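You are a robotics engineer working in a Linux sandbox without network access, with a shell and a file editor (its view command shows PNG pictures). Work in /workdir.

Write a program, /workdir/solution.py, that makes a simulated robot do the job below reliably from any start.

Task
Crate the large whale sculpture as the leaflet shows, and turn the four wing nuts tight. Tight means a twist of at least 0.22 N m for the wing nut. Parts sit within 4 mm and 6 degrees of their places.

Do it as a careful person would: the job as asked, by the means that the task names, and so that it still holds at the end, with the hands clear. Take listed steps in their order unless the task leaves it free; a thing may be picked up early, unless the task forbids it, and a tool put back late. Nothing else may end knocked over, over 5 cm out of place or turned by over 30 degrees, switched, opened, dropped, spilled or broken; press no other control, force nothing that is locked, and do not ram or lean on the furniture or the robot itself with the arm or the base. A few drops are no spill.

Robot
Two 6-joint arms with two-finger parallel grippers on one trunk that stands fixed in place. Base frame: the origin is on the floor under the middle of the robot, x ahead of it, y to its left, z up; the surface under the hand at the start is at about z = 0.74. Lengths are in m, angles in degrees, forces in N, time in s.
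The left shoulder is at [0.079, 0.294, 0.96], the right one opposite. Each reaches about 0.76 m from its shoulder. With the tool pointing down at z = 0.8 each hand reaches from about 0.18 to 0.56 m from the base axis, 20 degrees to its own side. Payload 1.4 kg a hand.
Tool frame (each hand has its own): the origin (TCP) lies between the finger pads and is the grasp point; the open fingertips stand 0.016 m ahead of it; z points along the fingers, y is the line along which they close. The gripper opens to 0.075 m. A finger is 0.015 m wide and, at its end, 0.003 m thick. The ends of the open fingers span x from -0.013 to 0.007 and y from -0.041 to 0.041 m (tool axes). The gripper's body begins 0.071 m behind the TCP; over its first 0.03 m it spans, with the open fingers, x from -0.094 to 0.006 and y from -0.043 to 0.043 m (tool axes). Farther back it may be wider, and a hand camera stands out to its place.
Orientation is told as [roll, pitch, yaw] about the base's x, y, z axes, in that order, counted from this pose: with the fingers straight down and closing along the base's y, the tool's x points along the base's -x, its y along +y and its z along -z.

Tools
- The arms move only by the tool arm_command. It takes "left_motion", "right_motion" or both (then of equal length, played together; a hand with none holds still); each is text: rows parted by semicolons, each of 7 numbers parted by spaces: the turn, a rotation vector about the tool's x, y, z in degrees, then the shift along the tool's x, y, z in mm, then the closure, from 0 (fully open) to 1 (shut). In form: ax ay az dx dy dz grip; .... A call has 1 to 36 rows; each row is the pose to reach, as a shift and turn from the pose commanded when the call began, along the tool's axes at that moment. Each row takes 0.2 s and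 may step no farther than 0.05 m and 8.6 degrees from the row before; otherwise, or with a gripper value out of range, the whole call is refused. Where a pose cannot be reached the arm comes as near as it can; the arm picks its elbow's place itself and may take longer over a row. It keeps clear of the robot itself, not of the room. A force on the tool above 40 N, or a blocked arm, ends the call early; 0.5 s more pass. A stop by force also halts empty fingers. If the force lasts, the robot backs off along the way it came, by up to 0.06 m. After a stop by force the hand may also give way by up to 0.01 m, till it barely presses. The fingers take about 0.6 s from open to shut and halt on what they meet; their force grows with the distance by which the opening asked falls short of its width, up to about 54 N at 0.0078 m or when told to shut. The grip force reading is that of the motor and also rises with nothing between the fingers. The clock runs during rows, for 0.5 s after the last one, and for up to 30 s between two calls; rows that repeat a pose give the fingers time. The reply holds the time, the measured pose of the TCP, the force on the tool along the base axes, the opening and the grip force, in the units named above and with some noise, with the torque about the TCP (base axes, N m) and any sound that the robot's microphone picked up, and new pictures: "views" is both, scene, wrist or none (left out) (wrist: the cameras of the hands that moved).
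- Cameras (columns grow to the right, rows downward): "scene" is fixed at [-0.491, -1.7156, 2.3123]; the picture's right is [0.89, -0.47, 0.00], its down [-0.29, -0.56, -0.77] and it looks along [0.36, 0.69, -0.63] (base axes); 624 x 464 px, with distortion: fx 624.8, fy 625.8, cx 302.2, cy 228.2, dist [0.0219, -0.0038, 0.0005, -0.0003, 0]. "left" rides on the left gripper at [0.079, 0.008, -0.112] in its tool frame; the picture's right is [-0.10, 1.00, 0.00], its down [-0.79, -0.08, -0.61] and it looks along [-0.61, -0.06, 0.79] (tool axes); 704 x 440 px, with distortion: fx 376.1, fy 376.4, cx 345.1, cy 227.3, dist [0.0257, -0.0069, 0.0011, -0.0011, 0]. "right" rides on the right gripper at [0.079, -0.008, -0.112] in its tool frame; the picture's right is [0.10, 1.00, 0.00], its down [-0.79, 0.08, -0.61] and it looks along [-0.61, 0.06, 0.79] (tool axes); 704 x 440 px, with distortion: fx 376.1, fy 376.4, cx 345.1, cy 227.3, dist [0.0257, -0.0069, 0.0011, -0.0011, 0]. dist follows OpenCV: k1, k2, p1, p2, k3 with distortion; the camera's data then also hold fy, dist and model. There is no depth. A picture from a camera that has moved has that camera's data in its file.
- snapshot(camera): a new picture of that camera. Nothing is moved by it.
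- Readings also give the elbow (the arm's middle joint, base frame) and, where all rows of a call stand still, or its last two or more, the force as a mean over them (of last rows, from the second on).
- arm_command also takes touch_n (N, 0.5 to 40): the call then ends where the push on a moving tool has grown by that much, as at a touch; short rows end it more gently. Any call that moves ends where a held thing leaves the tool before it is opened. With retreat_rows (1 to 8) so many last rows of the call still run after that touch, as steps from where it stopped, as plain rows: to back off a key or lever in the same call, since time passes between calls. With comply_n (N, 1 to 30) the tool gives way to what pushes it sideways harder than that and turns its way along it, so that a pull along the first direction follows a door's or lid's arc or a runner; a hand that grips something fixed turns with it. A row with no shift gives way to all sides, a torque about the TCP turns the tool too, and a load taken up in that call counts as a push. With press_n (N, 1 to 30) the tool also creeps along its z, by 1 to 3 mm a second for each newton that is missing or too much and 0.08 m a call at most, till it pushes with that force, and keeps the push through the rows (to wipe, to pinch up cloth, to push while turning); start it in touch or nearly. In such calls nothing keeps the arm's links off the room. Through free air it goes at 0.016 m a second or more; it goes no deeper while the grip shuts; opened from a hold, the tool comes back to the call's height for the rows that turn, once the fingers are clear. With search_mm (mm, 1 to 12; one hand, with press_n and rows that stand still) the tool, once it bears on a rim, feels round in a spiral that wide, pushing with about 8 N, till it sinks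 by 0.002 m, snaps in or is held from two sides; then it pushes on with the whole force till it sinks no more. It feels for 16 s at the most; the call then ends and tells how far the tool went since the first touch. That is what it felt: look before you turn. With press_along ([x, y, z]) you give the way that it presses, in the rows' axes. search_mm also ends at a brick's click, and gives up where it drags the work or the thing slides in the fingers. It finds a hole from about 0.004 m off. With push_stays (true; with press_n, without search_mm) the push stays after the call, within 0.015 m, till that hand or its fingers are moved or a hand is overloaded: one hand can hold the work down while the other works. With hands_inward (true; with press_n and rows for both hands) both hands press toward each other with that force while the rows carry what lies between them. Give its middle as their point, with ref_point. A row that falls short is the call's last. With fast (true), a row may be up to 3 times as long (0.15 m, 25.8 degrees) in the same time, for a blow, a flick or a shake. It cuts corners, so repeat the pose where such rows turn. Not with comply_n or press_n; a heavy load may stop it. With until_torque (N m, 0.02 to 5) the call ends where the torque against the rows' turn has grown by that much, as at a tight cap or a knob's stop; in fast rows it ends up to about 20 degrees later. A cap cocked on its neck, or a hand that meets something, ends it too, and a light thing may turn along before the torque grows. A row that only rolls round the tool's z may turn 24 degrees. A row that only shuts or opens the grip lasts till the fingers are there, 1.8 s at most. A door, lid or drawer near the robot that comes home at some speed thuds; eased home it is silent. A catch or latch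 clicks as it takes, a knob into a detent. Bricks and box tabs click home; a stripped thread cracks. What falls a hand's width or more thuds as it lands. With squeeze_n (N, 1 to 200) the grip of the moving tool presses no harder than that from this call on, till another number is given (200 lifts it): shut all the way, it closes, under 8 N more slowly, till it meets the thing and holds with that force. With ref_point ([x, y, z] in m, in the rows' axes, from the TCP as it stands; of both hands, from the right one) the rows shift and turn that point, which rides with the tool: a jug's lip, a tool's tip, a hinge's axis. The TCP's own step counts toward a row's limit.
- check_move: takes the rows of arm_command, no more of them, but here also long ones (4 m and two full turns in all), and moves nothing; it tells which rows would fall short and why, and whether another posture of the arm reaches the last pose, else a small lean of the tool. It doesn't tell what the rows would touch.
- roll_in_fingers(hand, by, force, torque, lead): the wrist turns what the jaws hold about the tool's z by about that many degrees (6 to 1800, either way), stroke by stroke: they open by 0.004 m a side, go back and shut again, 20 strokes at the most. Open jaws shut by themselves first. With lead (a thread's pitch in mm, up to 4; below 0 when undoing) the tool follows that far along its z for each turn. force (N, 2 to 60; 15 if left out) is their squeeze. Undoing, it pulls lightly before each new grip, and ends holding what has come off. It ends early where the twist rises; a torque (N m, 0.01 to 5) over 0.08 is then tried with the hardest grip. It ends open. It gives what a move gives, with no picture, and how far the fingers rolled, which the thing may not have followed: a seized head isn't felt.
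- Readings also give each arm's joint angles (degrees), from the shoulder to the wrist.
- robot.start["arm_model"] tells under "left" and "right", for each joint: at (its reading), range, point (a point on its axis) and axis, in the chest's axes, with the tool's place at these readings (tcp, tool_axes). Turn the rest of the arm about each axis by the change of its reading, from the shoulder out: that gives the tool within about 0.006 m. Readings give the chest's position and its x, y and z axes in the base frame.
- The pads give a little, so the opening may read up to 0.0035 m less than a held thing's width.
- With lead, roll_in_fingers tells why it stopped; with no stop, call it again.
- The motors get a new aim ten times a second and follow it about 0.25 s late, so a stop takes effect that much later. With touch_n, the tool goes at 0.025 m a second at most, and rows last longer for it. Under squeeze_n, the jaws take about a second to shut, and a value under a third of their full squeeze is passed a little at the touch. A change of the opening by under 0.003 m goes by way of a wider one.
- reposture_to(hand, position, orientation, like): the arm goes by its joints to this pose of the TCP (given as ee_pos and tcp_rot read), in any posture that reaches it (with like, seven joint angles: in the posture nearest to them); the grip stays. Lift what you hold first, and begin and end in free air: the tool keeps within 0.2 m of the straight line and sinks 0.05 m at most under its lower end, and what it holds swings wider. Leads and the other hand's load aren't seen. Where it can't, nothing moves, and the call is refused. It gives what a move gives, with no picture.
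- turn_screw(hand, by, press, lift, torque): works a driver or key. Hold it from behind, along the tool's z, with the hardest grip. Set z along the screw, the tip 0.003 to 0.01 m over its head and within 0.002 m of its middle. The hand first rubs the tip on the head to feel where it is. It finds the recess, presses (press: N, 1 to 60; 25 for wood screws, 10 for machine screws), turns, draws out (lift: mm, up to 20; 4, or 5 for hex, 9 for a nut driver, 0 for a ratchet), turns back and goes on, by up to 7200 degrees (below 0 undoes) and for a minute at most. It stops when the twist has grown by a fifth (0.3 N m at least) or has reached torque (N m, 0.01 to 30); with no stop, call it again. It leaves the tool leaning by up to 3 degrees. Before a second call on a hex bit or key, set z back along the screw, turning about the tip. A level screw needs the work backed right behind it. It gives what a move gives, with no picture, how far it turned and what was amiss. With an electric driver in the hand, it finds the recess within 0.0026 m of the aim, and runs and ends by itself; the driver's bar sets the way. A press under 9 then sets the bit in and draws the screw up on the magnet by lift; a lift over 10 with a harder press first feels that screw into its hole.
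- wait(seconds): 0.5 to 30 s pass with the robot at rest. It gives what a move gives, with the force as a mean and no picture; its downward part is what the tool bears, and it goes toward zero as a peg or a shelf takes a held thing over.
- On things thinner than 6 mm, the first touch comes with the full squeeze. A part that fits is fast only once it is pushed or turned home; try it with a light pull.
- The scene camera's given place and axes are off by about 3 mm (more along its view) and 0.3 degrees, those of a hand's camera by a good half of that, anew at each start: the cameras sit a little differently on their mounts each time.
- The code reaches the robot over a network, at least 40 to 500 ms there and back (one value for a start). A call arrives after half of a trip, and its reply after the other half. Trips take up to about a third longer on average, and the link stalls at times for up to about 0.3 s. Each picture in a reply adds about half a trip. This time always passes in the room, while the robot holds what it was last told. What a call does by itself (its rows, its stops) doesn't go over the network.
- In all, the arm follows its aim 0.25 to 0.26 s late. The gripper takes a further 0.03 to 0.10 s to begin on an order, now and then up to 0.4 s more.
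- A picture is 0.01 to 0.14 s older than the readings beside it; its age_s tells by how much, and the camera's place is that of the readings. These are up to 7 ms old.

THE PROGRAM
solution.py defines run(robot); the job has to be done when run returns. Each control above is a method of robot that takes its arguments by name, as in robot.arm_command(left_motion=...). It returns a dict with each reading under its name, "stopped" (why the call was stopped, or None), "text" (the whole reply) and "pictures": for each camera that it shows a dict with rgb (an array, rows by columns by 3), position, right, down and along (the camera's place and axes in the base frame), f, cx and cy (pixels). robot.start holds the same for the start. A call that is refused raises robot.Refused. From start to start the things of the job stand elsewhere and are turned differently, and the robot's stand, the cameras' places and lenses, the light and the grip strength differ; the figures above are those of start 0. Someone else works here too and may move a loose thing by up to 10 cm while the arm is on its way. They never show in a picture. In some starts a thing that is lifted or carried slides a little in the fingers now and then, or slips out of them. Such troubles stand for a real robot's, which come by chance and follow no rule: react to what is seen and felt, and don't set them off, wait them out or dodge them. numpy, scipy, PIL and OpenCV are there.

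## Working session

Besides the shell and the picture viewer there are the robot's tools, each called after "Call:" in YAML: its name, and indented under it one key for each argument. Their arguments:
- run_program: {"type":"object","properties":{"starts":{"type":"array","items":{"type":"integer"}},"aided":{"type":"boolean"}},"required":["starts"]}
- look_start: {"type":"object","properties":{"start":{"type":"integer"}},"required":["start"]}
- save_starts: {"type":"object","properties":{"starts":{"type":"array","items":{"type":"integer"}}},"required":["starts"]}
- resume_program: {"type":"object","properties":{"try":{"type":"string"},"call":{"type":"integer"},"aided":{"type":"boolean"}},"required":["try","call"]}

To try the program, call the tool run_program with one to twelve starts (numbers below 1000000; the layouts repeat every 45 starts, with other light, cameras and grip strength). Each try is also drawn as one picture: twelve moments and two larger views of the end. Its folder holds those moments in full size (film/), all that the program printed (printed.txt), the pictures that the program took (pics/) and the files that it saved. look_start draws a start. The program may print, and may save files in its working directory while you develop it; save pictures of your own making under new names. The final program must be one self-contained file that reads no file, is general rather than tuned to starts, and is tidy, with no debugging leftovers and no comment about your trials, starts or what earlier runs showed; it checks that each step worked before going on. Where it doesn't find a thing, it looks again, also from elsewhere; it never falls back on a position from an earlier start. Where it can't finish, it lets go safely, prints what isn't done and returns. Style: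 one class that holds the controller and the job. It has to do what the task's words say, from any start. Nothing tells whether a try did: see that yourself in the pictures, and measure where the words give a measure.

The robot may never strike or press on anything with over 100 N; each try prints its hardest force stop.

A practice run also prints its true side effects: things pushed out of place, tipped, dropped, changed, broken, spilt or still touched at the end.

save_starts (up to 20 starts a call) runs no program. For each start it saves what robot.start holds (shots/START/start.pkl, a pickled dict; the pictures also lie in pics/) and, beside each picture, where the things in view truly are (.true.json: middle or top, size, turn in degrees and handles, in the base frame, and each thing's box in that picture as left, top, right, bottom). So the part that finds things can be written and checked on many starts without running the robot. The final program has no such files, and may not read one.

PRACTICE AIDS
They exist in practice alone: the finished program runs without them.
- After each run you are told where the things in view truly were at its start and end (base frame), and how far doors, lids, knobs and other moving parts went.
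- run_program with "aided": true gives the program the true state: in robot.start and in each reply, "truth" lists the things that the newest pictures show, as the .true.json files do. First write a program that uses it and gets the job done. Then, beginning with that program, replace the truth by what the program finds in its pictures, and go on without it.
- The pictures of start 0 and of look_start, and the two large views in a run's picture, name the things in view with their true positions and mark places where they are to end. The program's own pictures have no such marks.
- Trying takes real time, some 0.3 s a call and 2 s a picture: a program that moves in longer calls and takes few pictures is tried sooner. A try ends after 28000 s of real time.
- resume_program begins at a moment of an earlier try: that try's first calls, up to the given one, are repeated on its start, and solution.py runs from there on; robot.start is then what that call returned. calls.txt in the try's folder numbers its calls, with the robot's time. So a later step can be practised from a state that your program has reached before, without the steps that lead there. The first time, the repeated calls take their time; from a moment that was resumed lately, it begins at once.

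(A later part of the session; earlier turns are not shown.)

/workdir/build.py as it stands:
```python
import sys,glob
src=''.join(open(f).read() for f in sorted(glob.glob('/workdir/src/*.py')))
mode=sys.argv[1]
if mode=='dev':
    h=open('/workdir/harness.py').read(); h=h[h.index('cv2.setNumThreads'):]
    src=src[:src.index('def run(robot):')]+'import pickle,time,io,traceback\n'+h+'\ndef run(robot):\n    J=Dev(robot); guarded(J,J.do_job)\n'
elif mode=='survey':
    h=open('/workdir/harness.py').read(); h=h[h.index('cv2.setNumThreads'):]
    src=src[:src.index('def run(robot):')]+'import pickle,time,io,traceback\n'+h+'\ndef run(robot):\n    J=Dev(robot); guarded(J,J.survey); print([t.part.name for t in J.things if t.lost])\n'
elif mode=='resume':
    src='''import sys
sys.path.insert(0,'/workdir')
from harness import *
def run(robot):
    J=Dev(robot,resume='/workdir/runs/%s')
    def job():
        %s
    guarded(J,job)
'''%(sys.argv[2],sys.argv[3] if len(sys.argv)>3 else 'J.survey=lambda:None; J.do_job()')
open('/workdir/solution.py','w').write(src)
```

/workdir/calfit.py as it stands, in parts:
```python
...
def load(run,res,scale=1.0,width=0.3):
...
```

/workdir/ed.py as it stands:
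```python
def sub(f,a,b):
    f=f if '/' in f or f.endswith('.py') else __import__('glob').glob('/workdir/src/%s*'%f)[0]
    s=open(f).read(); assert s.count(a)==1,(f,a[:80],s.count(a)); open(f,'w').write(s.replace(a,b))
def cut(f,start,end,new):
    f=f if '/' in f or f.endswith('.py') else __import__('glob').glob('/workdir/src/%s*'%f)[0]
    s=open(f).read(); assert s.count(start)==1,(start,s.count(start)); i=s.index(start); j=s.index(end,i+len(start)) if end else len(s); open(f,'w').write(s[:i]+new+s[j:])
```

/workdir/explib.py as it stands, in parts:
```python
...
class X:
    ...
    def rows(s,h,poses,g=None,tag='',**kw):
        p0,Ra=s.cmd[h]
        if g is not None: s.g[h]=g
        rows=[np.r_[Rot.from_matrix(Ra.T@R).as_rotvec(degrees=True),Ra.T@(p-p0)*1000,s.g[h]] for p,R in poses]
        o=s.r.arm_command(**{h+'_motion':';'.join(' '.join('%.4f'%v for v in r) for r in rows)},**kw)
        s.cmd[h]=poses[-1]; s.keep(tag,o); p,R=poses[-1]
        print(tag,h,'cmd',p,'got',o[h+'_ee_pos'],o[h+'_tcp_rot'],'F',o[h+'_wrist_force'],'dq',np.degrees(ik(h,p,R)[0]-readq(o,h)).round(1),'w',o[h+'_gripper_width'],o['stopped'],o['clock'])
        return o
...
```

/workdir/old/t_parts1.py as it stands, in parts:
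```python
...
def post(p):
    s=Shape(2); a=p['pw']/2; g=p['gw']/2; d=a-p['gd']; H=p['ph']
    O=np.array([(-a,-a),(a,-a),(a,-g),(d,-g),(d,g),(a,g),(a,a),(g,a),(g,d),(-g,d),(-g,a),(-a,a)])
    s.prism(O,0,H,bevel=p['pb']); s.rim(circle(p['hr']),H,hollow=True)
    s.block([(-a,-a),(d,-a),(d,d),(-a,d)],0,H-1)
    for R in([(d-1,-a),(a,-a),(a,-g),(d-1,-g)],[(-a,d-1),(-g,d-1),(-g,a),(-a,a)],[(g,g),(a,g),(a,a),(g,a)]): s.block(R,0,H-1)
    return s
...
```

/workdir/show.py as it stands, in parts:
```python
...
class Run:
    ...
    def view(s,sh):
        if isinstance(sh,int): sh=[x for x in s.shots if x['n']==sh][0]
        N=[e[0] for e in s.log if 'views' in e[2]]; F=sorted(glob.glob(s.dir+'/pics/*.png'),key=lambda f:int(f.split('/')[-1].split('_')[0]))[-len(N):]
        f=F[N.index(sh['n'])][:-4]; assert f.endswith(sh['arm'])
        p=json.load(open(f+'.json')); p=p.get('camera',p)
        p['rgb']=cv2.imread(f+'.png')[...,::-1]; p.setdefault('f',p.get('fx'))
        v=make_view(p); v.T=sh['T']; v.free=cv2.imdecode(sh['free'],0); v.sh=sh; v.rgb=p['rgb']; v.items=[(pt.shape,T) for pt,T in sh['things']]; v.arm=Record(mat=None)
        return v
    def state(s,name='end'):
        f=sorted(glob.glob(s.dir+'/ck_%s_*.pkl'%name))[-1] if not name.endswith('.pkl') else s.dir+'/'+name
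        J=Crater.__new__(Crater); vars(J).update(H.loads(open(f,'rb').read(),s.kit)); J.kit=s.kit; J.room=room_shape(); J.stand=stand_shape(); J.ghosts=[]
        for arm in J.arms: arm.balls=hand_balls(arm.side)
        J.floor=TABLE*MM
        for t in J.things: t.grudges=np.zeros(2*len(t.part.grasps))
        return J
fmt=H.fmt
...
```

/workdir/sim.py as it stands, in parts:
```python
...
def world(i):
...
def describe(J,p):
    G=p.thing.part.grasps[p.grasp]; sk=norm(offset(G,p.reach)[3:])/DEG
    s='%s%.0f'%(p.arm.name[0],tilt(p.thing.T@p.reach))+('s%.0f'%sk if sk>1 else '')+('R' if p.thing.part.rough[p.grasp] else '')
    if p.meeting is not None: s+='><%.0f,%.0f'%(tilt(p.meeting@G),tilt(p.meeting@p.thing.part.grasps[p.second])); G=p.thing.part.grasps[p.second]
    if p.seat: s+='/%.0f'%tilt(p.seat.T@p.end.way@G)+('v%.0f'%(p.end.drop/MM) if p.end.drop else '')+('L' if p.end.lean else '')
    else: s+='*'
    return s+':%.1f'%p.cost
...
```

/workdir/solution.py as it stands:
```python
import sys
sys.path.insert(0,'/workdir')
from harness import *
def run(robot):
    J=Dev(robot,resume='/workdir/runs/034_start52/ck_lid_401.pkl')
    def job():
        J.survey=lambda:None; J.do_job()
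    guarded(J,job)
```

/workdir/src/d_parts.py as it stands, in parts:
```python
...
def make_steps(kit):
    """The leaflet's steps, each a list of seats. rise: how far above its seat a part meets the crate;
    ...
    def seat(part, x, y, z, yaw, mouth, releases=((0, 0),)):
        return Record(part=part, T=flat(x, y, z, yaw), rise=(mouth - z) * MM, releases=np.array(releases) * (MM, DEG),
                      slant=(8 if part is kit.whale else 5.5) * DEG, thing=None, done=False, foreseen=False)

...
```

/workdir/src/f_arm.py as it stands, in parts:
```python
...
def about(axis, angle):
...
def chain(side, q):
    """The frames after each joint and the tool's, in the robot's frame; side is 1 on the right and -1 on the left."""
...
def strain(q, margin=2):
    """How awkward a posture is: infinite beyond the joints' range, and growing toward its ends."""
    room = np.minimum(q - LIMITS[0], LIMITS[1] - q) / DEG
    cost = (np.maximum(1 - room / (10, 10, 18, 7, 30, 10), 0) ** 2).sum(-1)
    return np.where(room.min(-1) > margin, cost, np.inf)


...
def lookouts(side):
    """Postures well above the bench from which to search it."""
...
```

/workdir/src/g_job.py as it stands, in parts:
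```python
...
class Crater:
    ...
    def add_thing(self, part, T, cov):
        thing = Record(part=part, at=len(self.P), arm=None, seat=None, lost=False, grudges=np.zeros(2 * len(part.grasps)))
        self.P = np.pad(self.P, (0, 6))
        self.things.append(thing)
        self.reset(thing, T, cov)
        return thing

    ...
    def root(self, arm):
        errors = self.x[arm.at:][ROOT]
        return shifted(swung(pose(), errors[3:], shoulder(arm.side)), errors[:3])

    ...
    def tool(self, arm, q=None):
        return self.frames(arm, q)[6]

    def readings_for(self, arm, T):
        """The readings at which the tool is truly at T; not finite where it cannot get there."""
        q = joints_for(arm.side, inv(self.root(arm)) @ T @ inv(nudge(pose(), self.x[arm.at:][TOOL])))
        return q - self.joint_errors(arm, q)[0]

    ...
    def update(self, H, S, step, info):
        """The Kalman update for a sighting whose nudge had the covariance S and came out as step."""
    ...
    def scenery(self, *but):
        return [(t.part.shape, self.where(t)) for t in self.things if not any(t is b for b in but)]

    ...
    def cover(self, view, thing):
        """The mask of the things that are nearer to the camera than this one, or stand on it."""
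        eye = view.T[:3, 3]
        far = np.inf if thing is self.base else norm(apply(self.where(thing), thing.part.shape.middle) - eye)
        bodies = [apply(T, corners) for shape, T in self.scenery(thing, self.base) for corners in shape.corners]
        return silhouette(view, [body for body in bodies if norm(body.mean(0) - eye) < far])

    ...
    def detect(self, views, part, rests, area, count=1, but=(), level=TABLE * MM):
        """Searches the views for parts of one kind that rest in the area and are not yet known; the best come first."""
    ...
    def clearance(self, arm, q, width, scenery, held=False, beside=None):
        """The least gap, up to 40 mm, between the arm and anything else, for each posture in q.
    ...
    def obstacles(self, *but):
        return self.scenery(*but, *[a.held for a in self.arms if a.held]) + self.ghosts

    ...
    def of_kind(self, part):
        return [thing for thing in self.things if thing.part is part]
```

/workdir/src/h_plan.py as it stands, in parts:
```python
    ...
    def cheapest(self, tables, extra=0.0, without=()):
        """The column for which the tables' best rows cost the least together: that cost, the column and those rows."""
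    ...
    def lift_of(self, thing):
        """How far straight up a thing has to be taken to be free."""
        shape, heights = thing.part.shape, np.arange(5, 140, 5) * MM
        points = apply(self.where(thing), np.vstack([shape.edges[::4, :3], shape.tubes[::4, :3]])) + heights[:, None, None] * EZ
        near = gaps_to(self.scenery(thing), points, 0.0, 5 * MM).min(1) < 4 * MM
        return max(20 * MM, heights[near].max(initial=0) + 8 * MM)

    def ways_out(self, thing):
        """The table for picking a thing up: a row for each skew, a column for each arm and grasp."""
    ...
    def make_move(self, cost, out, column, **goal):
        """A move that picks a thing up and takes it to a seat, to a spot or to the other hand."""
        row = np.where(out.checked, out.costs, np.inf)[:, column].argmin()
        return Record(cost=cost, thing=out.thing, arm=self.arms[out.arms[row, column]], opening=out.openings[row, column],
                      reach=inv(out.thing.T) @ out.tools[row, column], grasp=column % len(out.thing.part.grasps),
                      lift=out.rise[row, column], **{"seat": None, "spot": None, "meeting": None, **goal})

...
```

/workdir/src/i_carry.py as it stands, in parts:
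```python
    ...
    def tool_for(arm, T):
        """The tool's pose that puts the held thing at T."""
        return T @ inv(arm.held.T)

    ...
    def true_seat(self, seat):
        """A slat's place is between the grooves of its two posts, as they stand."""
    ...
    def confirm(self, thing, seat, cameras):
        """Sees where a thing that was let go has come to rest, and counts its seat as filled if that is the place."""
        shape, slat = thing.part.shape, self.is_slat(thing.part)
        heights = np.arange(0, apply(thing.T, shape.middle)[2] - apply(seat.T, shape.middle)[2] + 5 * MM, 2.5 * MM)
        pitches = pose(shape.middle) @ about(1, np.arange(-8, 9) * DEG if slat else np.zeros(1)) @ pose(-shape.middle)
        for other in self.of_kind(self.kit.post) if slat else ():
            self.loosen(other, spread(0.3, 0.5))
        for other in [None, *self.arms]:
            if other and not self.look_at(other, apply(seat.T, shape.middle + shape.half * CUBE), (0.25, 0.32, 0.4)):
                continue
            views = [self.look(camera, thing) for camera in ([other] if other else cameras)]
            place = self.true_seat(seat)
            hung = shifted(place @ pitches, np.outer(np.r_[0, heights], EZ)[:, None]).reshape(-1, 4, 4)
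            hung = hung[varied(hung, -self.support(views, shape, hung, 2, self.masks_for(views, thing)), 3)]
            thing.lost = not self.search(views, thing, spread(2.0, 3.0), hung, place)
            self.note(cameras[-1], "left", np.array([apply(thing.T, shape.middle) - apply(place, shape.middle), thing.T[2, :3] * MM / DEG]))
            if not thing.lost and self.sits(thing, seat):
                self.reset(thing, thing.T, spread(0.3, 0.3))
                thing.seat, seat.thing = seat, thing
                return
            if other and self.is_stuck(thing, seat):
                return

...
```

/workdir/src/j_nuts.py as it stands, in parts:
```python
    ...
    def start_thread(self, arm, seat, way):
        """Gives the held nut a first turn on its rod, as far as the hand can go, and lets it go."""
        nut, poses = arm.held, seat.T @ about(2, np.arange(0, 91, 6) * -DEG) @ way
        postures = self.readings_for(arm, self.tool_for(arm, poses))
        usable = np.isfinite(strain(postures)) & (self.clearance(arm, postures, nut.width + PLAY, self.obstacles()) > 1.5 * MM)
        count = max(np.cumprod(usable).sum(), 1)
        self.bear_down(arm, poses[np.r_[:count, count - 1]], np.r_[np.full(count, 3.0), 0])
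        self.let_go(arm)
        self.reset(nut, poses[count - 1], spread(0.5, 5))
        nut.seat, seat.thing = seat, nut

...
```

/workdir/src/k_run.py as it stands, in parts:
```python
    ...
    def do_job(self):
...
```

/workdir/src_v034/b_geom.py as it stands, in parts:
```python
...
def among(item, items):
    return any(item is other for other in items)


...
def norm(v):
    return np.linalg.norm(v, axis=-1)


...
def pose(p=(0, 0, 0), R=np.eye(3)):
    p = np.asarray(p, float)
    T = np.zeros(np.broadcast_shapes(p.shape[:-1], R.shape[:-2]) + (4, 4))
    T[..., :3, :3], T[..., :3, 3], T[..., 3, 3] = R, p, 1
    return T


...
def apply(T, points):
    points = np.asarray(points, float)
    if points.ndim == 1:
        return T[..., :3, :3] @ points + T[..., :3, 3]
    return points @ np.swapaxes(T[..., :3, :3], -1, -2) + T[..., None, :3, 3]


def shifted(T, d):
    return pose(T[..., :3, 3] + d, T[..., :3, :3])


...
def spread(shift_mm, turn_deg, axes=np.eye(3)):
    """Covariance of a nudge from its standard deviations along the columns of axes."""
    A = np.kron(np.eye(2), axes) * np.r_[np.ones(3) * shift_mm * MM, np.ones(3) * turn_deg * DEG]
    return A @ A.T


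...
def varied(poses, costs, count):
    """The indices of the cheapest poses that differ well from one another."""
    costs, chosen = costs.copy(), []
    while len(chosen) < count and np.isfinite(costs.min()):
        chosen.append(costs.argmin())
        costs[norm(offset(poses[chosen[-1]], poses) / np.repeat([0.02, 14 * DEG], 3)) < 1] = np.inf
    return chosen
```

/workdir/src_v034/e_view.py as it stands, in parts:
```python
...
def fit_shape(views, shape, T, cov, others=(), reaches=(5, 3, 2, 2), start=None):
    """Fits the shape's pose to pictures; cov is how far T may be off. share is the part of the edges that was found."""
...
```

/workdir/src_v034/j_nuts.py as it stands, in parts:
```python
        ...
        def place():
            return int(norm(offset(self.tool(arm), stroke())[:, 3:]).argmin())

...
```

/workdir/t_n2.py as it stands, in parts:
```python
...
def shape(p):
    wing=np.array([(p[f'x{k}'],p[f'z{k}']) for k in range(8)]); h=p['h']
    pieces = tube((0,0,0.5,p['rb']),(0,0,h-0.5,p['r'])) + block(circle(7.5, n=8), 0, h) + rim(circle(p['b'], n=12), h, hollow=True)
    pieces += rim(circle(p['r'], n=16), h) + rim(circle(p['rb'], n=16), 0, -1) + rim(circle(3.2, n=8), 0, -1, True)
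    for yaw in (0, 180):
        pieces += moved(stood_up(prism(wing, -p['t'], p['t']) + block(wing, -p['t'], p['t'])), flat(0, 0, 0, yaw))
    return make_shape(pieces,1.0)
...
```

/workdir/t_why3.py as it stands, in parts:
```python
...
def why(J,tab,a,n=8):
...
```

```bash
cd /workdir && cat > mock.py <<'E'
# kinematic smoke test: real planning/motion code, perfect arms, no vision
from show import *
import sim, traceback
_R=Run('036_start91',sim.KIT); _S=_R.state('survey')
class Mock(Crater):
    def __init__(s,J,verbose=False):
        vars(s).update(vars(J)); s.robot=Record(Refused=KeyError); s.n=0; s.expect=0; s.verbose=verbose; s.out=[]; s.tw=0; s.low=99; s.hang=True
        for a,b in zip(s.arms,_S.arms):
            a.lens=b.lens; a.mount=b.mount; a.lookouts=lookouts(a.side); a.aim=chain(a.side,a.q)[6]; a.force=np.zeros(3); a.torque=np.zeros(3); a.mat=None
        s.P=np.eye(len(s.P))*1e-8
    def call(s,control,**a): s.n+=1; return dict(text='',stopped=None)
    def send(s,arm,aims,grip=None,**o):
        assert np.isfinite(aims).all()
        g0=arm.grip; r=Crater.send(s,arm,aims,grip,**o)
        if abs(arm.grip-g0)>1e-6: arm.width=max((1-arm.grip)*OPEN,s.expect if s.closing else 0)
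        return r
    closing=False
    def set_opening(s,arm,width,**o):
        s.closing=width==0; r=Crater.set_opening(s,arm,width,**o); s.closing=False; return r
    def drive(s,arm,rows,*a,**k):
        r=Crater.drive(s,arm,rows,*a,**k); rows=np.array(rows)
        over=np.maximum(LIMITS[0]-rows,rows-LIMITS[1]).max()/DEG
        if over>1.5: s.out.append('LIM%.0f@%s'%(over,s.caller()))
        gap=s.clearance(arm,rows,arm.width,s.obstacles(*s.target)).min()/MM
        if gap<-1.5: s.out.append('HIT%.0f@%s'%(gap,s.caller()))
        arm.q=np.clip(rows[-1],*LIMITS); arm.sag=np.zeros(6); return r
    target=[]
    def caller(s): return '.'.join([f.name for f in traceback.extract_stack() if f.filename=='all.py' and f.name not in('follow','slide','bear','bear_down','drive','do_job','do_step','advance','carry')][-2:])
    def learn_sag(s,*a): pass
    def picture(s,arm): s.n+=1; return Record(arm=arm,T=s.tool(arm)@arm.mount)
    def track(s,*a,**k): return Record(found=True,share=1.0,seen=100)
    def masks_for(s,*a): return None
    def support(s,views,shape,tries,*a): return np.zeros(len(tries))
    def search(s,views,thing,cov,guesses=(),likely=None):
        if likely is not None:
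            high=(apply(thing.T,thing.part.shape.middle)-apply(likely,thing.part.shape.middle))[2]
            thing.T=likely@pose(EZ*high*0.5)@about(1,0.06) if high>0.03 and s.hang else likely
        return True
    def pick(s,m): s.expect=m.thing.part.widths[m.grasp]-0.0007; s.target=[m.thing]; Crater.pick(s,m)
    def hand_over(s,g,meet,k): s.expect=g.held.part.widths[k]-0.0007; Crater.hand_over(s,g,meet,k)
    def is_caught(s,arm): Crater.is_caught(s,arm); return True
    def screw_down(s,seat): s.expect=0.0147; s.tw=0; s.target=[seat.thing]; Crater.screw_down(s,seat)
    def twist(s,arm,nut): s.tw+=1; return 0.05+max(s.tw-20,0)*0.1
    def see_nut(s,arm,nut): Crater.see_nut(s,arm,nut); nut.T=shifted(nut.seat.T,-EZ*0.0062*(s.tw>20)); return True
    def tamp(s,t,seat): a=Crater.tamp(s,t,seat); s.out.append('tamp-'+a.name[0]); return a
    def post_helper(s,arm,*a):
        c=Crater.post_helper(s,arm,*a)
        if len(c)<2 and arm.held.part is not s.kit.nut: s.out.append('nohelp')
        return c
    def carry(s,m):
        s.out.append('\n   '*s.verbose+m.thing.part.name[:2]+':'+H.describe(m)); Crater.carry(s,m)
    def advance(s,seats):
        try: Crater.advance(s,seats)
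        except (RuntimeError,LookupError) as e: s.out.append('!!(%s@%s)'%(e,'.'.join(f.name for f in traceback.extract_tb(e.__traceback__)[-4:-1]))); raise
    def survey(s): pass
    def refind(s,t): t.lost=False
def run_mock(J,verbose=False):
    M=Mock(J,verbose); import io,contextlib; f=io.StringIO()
    with contextlib.redirect_stdout(f):
        try: M.do_job()
        except Exception: M.out.append(traceback.format_exc())
    ok='whale is crated' in f.getvalue()
    o=M.out if verbose else [x if x[2]!=':' else x.split(':')[0]+':'+x.split(':')[1] for k,x in enumerate(M.out) if x[2]!=':' or (k+1<len(M.out) and M.out[k+1][2]!=':')]
    return ok,M,o
if __name__=='__main__':
    for i in eval(sys.argv[1]):
        t=time.time()
        J=Run(i,sim.KIT).state('survey') if isinstance(i,str) else sim.world(i)
        if isinstance(i,str): J.steps=make_steps(J.kit)
        ok,M,o=run_mock(J,len(sys.argv)>2); print(i,'OK' if ok else 'FAIL','%.0fs'%(time.time()-t),M.n,*o,flush=True)
E
(timeout 500 python mock.py "[4]" v > tmp/m1.txt 2>&1 &) ; cat > t1.py <<'E'
from show import *
R=Run('034_start49'); J=R.state('ck_long_255.pkl') if os.path.exists(R.dir+'/ck_long_255.pkl') else None
print([os.path.basename(f) for f in glob.glob(R.dir+'/ck_long*')])
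J=R.state('end'); seat=J.steps['lower slats'][0]; shape=J.kit.long.shape
for n in (283,287,291):
    v=R.view(n); 
    for t,(p,T) in zip(J.things,v.sh['things']): t.T=T
    thing=min(J.of_kind(J.kit.long),key=lambda t:norm(t.T[:2,3]-seat.T[:2,3]))
    heights=np.arange(0,0.083,0.0025); pitches=pose(shape.middle)@about(1,np.arange(-8,9)*DEG)@pose(-shape.middle); place=J.true_seat(seat)
    hung=shifted(place@pitches,np.outer(np.r_[0,heights],EZ)[:,None]).reshape(-1,4,4); t0=time.time()
    sc=J.support([v],shape,hung,2,[v.free&1-J.cover(v,thing)]); k=varied(hung,-sc,3)
    print(n,time.time()-t0,[(fmt(hung[i]),round(sc[i],2)) for i in k])
    for i in k:
        f=fit_shape([v],shape,hung[i],spread(2,3),J.scenery(thing),(3,2,2)); print('   ',fmt(f.T),f.share,f.seen)
R=Run('036_start90'); J=R.state('survey'); J.things=[t for t in J.things if not t.lost]
views=[R.view(sh) for sh in R.shots if sh['n']<=28]
t0=time.time(); F=J.detect(views,J.kit.post,J.kit.post.rests[1:],J.bench,1); print(time.time()-t0,[(fmt(f.T),f.share,f.merit,f.lead) for f in F])
if F:
    p=J.add_thing(J.kit.post,F[0].T,np.zeros((6,6))); out=J.ways_out(p); c,col,rows=J.cheapest([out]); print(c)
    if np.isfinite(c): print(H.describe(J.make_move(c,out,col,spot=pose())))
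    pickle.dump(F[0].T,open('tmp/lying.pkl','wb'))
E
python t1.py; cat tmp/m1.txt
```

```text
['ck_long_330.pkl', 'ck_long_258.pkl', 'ck_long_291.pkl']
283 0.038185834884643555 [('(62.9 -2.2 50.1|0.0 5.0 89.9)', np.float64(0.51)), ('(62.9 1.3 35.1|0.0 -4.0 89.9)', np.float64(0.47)), ('(62.9 2.8 15.2|0.0 -8.0 89.9)', np.float64(0.37))]
    (63.0 -2.3 50.0|-0.2 5.2 90.1) 0.778040761557353 49.48207140278454
    (62.9 1.2 34.9|-0.2 -3.6 90.1) 0.9034668119826494 52.13243188444259
    (63.0 2.8 15.2|0.0 -8.0 90.1) 0.7261420325754558 45.709249623096916
287 0.03543448448181152 [('(63.2 3.4 35.2|0.0 -8.0 89.9)', np.float64(0.6)), ('(63.2 0.3 65.0|0.0 0.0 89.9)', np.float64(0.34)), ('(63.2 3.4 0.2|0.0 -8.0 89.9)', np.float64(0.33))]
    (64.3 2.9 34.7|-1.8 -8.1 90.1) 0.9695681216305927 212.0930461696426
    (63.2 0.5 64.4|1.9 0.6 88.9) 0.44240892289054295 201.357782575054
    (62.9 3.5 0.2|0.8 -7.8 89.8) 0.4876487586911729 169.57964337547583
291 0.029940366744995117 [('(63.2 3.1 35.2|0.0 -8.0 90.0)', np.float64(0.59)), ('(63.2 -2.7 10.2|-0.0 7.0 90.0)', np.float64(0.34)), ('(63.2 2.7 0.2|0.0 -7.0 90.0)', np.float64(0.31))]
    (64.1 3.1 34.7|-1.7 -8.0 90.2) 0.9706638074980669 215.1957627730533
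    (62.8 -2.4 10.1|0.5 6.7 90.4) 0.27708038496841664 192.3457553199658
    (63.1 2.4 -0.0|0.9 -7.4 89.7) 0.45599197398556945 181.8067282100635
6.8700127601623535 [('(-185.5 -119.0 -11.9|5.1 84.7 -8.6)', np.float64(0.8305086728249341), np.float64(96.9995439045571), np.float64(34.01874076595334))]
inf
```

```bash
cd /workdir && python - <<'E'
from ed import *
sub('i_','np.arange(-8, 9) * DEG if slat','np.arange(-18, 19) * DEG if slat')
E
cat > t1.py <<'E'
from t_why3 import *
R=Run('036_start90'); J=R.state('survey'); J.things=[t for t in J.things if not t.lost]
p=J.add_thing(J.kit.post,pickle.load(open('tmp/lying.pkl','rb')),np.zeros((6,6)))
print(apply(inv(J.root(J.right)),apply(p.T,p.part.shape.middle)), J.lift_of(p))
print([ (t.part.name,fmt(t.T)) for t in J.things if norm(t.T[:3,3]-p.T[:3,3])<0.2])
for rem in ([],[t for t in J.things if t is not p and t.part.name in('post','nut')]):
    J.things=[t for t in J.things if not among(t,rem)]
    out=J.ways_out(p)
    for a in (0,1): why(J,out,a,6)
    print(J.cheapest([out])[0])
E
python t1.py; cat tmp/m1.txt
```

```text
[ 0.2  -0.19  0.75] 0.02
[('post', '(-124.8 -29.9 -24.3|-0.1 0.0 -14.2)'), ('post', '(-99.7 -253.2 -25.8|0.2 -0.0 -165.0)'), ('nut', '(-176.8 73.1 -25.5|-0.1 -0.1 143.5)'), ('nut', '(-122.9 -85.2 -25.8|-0.0 -0.0 112.4)'), ('post', '(-185.5 -119.0 -11.9|5.1 84.7 -8.6)')]
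left feasible 1735 of 18512
  tilt 15 row 10 pinch [ 0.  0. 88.] w 28 z [-0.17 -0.19 -0.97] y [ 0.56 -0.83  0.06] room 6 j3 gaps none/base/rest [-1. -1. -1.] cost inf
  tilt 25 row 8 pinch [ 0.  0. 65.] w 28 z [-0.39 -0.18 -0.9 ] y [ 0.33 -0.94  0.04] room 4 j3 gaps none/base/rest [-2. -3. -2.] cost inf
  tilt 7 row 6 pinch [0. 0. 7.] w 28 z [-0.12 -0.02 -0.99] y [-0.02  1.   -0.02] room 11 j3 gaps none/base/rest [-5. -5. -5.] cost inf
  tilt 15 row 10 pinch [ 0.  0. 83.] w 28 z [-0.17 -0.19 -0.97] y [ 0.56 -0.83  0.06] room 9 j3 gaps none/base/rest [-6. -6. -6.] cost inf
  tilt 38 row 10 pinch [ 0.  0. 65.] w 28 z [-0.48 -0.39 -0.78] y [ 0.56 -0.83  0.06] room 29 j3 gaps none/base/rest [ 3. -7. -0.] cost inf
  tilt 37 row 8 pinch [ 0.   0.  47.5] w 28 z [-0.56 -0.23 -0.79] y [ 0.33 -0.94  0.04] room 7 j3 gaps none/base/rest [-3. -8. -3.] cost inf
right feasible 3113 of 18512
  tilt 27 row 3 pinch [ 0.  0. 88.] w 28 z [-0.13  0.44 -0.89] y [0.18 0.89 0.41] room 32 j3 gaps none/base/rest [-1. -2. -1.] cost 4.7
  tilt 25 row 5 pinch [ 0.   0.  47.5] w 28 z [-0.36  0.23 -0.91] y [0.48 0.88 0.03] room 34 j3 gaps none/base/rest [-2. -2. -2.] cost inf
  tilt 30 row 3 pinch [ 0.  0. 88.] w 28 z [-0.23  0.45 -0.87] y [0.18 0.89 0.41] room 38 j3 gaps none/base/rest [ 4. -3.  1.] cost 4.7
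  tilt 34 row 3 pinch [ 0.  0. 88.] w 28 z [-0.33  0.45 -0.83] y [0.18 0.89 0.41] room 36 j4 gaps none/base/rest [ 4. -4.  4.] cost 4.7
  tilt 25 row 5 pinch [ 0.  0. 30.] w 28 z [-0.36  0.23 -0.91] y [0.48 0.88 0.03] room 30 j3 gaps none/base/rest [-4. -4. -4.] cost inf
  tilt 26 row 7 pinch [ 0.  0. 88.] w 28 z [-0.26  0.35 -0.9 ] y [0.73 0.69 0.06] room 37 j3 gaps none/base/rest [14. -4. -3.] cost inf
inf
left feasible 1735 of 18512
  tilt 15 row 10 pinch [ 0.  0. 88.] w 28 z [-0.17 -0.19 -0.97] y [ 0.56 -0.83  0.06] room 6 j3 gaps none/base/rest [-1. -1. -1.] cost inf
  tilt 25 row 8 pinch [ 0.  0. 65.] w 28 z [-0.39 -0.18 -0.9 ] y [ 0.33 -0.94  0.04] room 4 j3 gaps none/base/rest [-2. -3. -2.] cost inf
  tilt 7 row 6 pinch [0. 0. 7.] w 28 z [-0.12 -0.02 -0.99] y [-0.02  1.   -0.02] room 11 j3 gaps none/base/rest [-5. -5. -5.] cost inf
  tilt 15 row 10 pinch [ 0.  0. 83.] w 28 z [-0.17 -0.19 -0.97] y [ 0.56 -0.83  0.06] room 9 j3 gaps none/base/rest [-6. -6. -6.] cost inf
  tilt 38 row 10 pinch [ 0.  0. 65.] w 28 z [-0.48 -0.39 -0.78] y [ 0.56 -0.83  0.06] room 29 j3 gaps none/base/rest [ 3. -7.  3.] cost inf
  tilt 37 row 8 pinch [ 0.   0.  47.5] w 28 z [-0.56 -0.23 -0.79] y [ 0.33 -0.94  0.04] room 7 j3 gaps none/base/rest [-3. -8. -3.] cost inf
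right feasible 3113 of 18512
  tilt 27 row 3 pinch [ 0.  0. 88.] w 28 z [-0.13  0.44 -0.89] y [0.18 0.89 0.41] room 32 j3 gaps none/base/rest [-1. -2. -1.] cost 4.7
  tilt 25 row 5 pinch [ 0.   0.  47.5] w 28 z [-0.36  0.23 -0.91] y [0.48 0.88 0.03] room 34 j3 gaps none/base/rest [-2. -2. -2.] cost inf
  tilt 33 row 9 pinch [ 0.   0.  47.5] w 28 z [-0.2   0.51 -0.84] y [0.88 0.47 0.07] room 22 j3 gaps none/base/rest [-2. -2. -2.] cost inf
  tilt 26 row 7 pinch [ 0.   0.  47.5] w 28 z [-0.26  0.35 -0.9 ] y [0.73 0.69 0.06] room 26 j3 gaps none/base/rest [-1. -2. -1.] cost inf
  tilt 30 row 3 pinch [ 0.  0. 88.] w 28 z [-0.23  0.45 -0.87] y [0.18 0.89 0.41] room 38 j3 gaps none/base/rest [ 4. -3.  4.] cost 4.7
  tilt 20 row 7 pinch [ 0.  0. 65.] w 28 z [-0.19  0.28 -0.94] y [0.73 0.69 0.06] room 27 j3 gaps none/base/rest [ 7. -3.  7.] cost inf
inf
4 OK 31s 622 
   cr:r0/0:1.2 
   cr:r48s12/48:3.9 
   wh:l38*:8.5 
   wh:l42/42:1.3 
   po:r24s12/24:2.7 
   po:r72/72:4.1 
   po:r48/48:1.2 
   po:l72/72:1.8 
   lo:l18/18:1.3 
   lo:r54/54v56:5.2 
   sh:l30/30:0.8 
   sh:l12><88,53/30:4.6 HIT-13@hand_over HIT-13@hand_over HIT-14@hand_over.back_off 
   lo:r54/54:3.1 HIT-2@pick.travel 
   lo:l30/30:0.2 
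   sh:l18/18:0.1 
   sh:l60/60v34L:6.4 
   li:r36/36:1.2 
   nu:r24/24:2.4 LIM2@let_go.back_off 
   nu:r48/48:2.6 
   nu:l0/0:1.1 LIM7@let_go.back_off LIM7@back_off.arrive 
   nu:r18/18:1.4
```

```bash
cd /workdir && python - <<'E'
from ed import *
sub('j_','''        postures = self.readings_for(arm, self.tool_for(arm, poses))
        usable = np.isfinite(strain(postures)) & (self.clearance(arm, postures, nut.width + PLAY, self.obstacles()) > 1.5 * MM)
''','''        postures = self.readings_for(arm, self.tool_for(arm, poses) @ pose(np.outer((0, -STANDOFF), EZ))[:, None])
        usable = np.isfinite(strain(postures).sum(0)) & (self.clearance(arm, postures[0], nut.width + PLAY, self.obstacles()) > 1.5 * MM)
''')
E
timeout 200 python mock.py "[6]" v; python build.py resume 034_start52/ck_lid_401.pkl; (timeout 3000 python mock.py "[16,18,23,25,27,34,35]+[i for i in range(45) if i not in (4,6,16,18,23,25,27,34,35)]" > tmp/mock_all.txt 2>&1 &)
```

```text
6 OK 30s 609 
   cr:r42R*:5.7 
   cr:r12/12:1.2 
   cr:l60s28/54:6.7 
   wh:l54/54:2.8 
   po:l42/42:2.4 
   po:r42/42:2.4 
   po:r18/18:0.1 
   po:r48/48:0.5 
   lo:l18/18:0.9 
   lo:r60/60v75L:7.3 tamp-r 
   sh:l30/30:0.8 
   sh:l54/54v56:4.9 
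   lo:l18/18:0.1 
   lo:l60/60v31L:6.2 
   sh:l18/18:0.1 
   sh:l54/54v16:2.3 
   li:r30/30:1.1 
   nu:r30/30:2.0 
   nu:l30/30:2.4 
   nu:r0/0:0.9 
   nu:l6/6:1.3
```

Call:
resume_program:
  try: "034_start52"
  call: 401
  aided: true

```text
start 52: the program ran to its end; ended at 1775 s after 478 calls; force stops 0; side effects: none; picture: runs/038_start52/film.png
truly, at the start (base frame, m): foam cradle middle [0.586, 0.155, 0.758], turned 105.0 degrees; foam cradle middle [0.623, -0.034, 0.758], turned -82.0 degrees; large whale sculpture middle [0.628, 0.326, 0.761], turned -22.0 degrees; corner post middle [0.503, -0.21, 0.787], turned -33.0 degrees; corner post middle [0.306, -0.102, 0.787], turned -180.0 degrees; corner post middle [0.609, -0.173, 0.787], turned -91.0 degrees; corner post middle [0.584, -0.236, 0.787], turned -9.0 degrees; long slat middle [0.382, 0.284, 0.768], turned -2.0 degrees; long slat middle [0.381, 0.25, 0.768], turned -2.0 degrees; long slat middle [0.38, 0.216, 0.768], turned -2.0 degrees; long slat middle [0.379, 0.182, 0.768], turned -2.0 degrees; short slat middle [0.345, 0.487, 0.768], turned 6.0 degrees; short slat middle [0.349, 0.454, 0.768], turned 6.0 degrees; short slat middle [0.352, 0.42, 0.768], turned 6.0 degrees; short slat middle [0.356, 0.386, 0.768], turned 6.0 degrees; crate lid middle [0.527, -0.43, 0.756], turned 104.0 degrees
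truly, at the end (base frame, m): foam cradle middle [0.458, 0.011, 0.779], turned 180.0 degrees; foam cradle middle [0.458, -0.076, 0.779], turned 0.0 degrees; large whale sculpture middle [0.458, -0.012, 0.801], turned -90.0 degrees; corner post middle [0.396, 0.106, 0.808], turned -90.0 degrees; corner post middle [0.522, 0.106, 0.808], turned -180.0 degrees; corner post middle [0.395, -0.13, 0.808], turned 0.0 degrees; corner post middle [0.521, -0.129, 0.808], turned 89.0 degrees; long slat middle [0.396, -0.012, 0.833], turned -90.0 degrees; long slat middle [0.522, -0.012, 0.833], turned -90.0 degrees; long slat middle [0.396, -0.011, 0.788], turned -90.0 degrees; long slat middle [0.522, -0.012, 0.788], turned -90.0 degrees; short slat middle [0.459, -0.129, 0.788], turned 0.0 degrees; short slat middle [0.457, -0.129, 0.833], turned 0.0 degrees; short slat middle [0.459, 0.106, 0.833], turned 0.0 degrees; short slat middle [0.459, 0.106, 0.788], turned 0.0 degrees; crate lid middle [0.457, -0.013, 0.872], turned 90.0 degrees
resumed /workdir/runs/034_start52/ck_lid_401.pkl 772.0 772.0
wing nuts: a nut is not yet down and tight
wing nuts: a nut is not yet down and tight
The whale is crated and the four wing nuts are tight.
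[879 1775] end cpu 33 wall 2316
```

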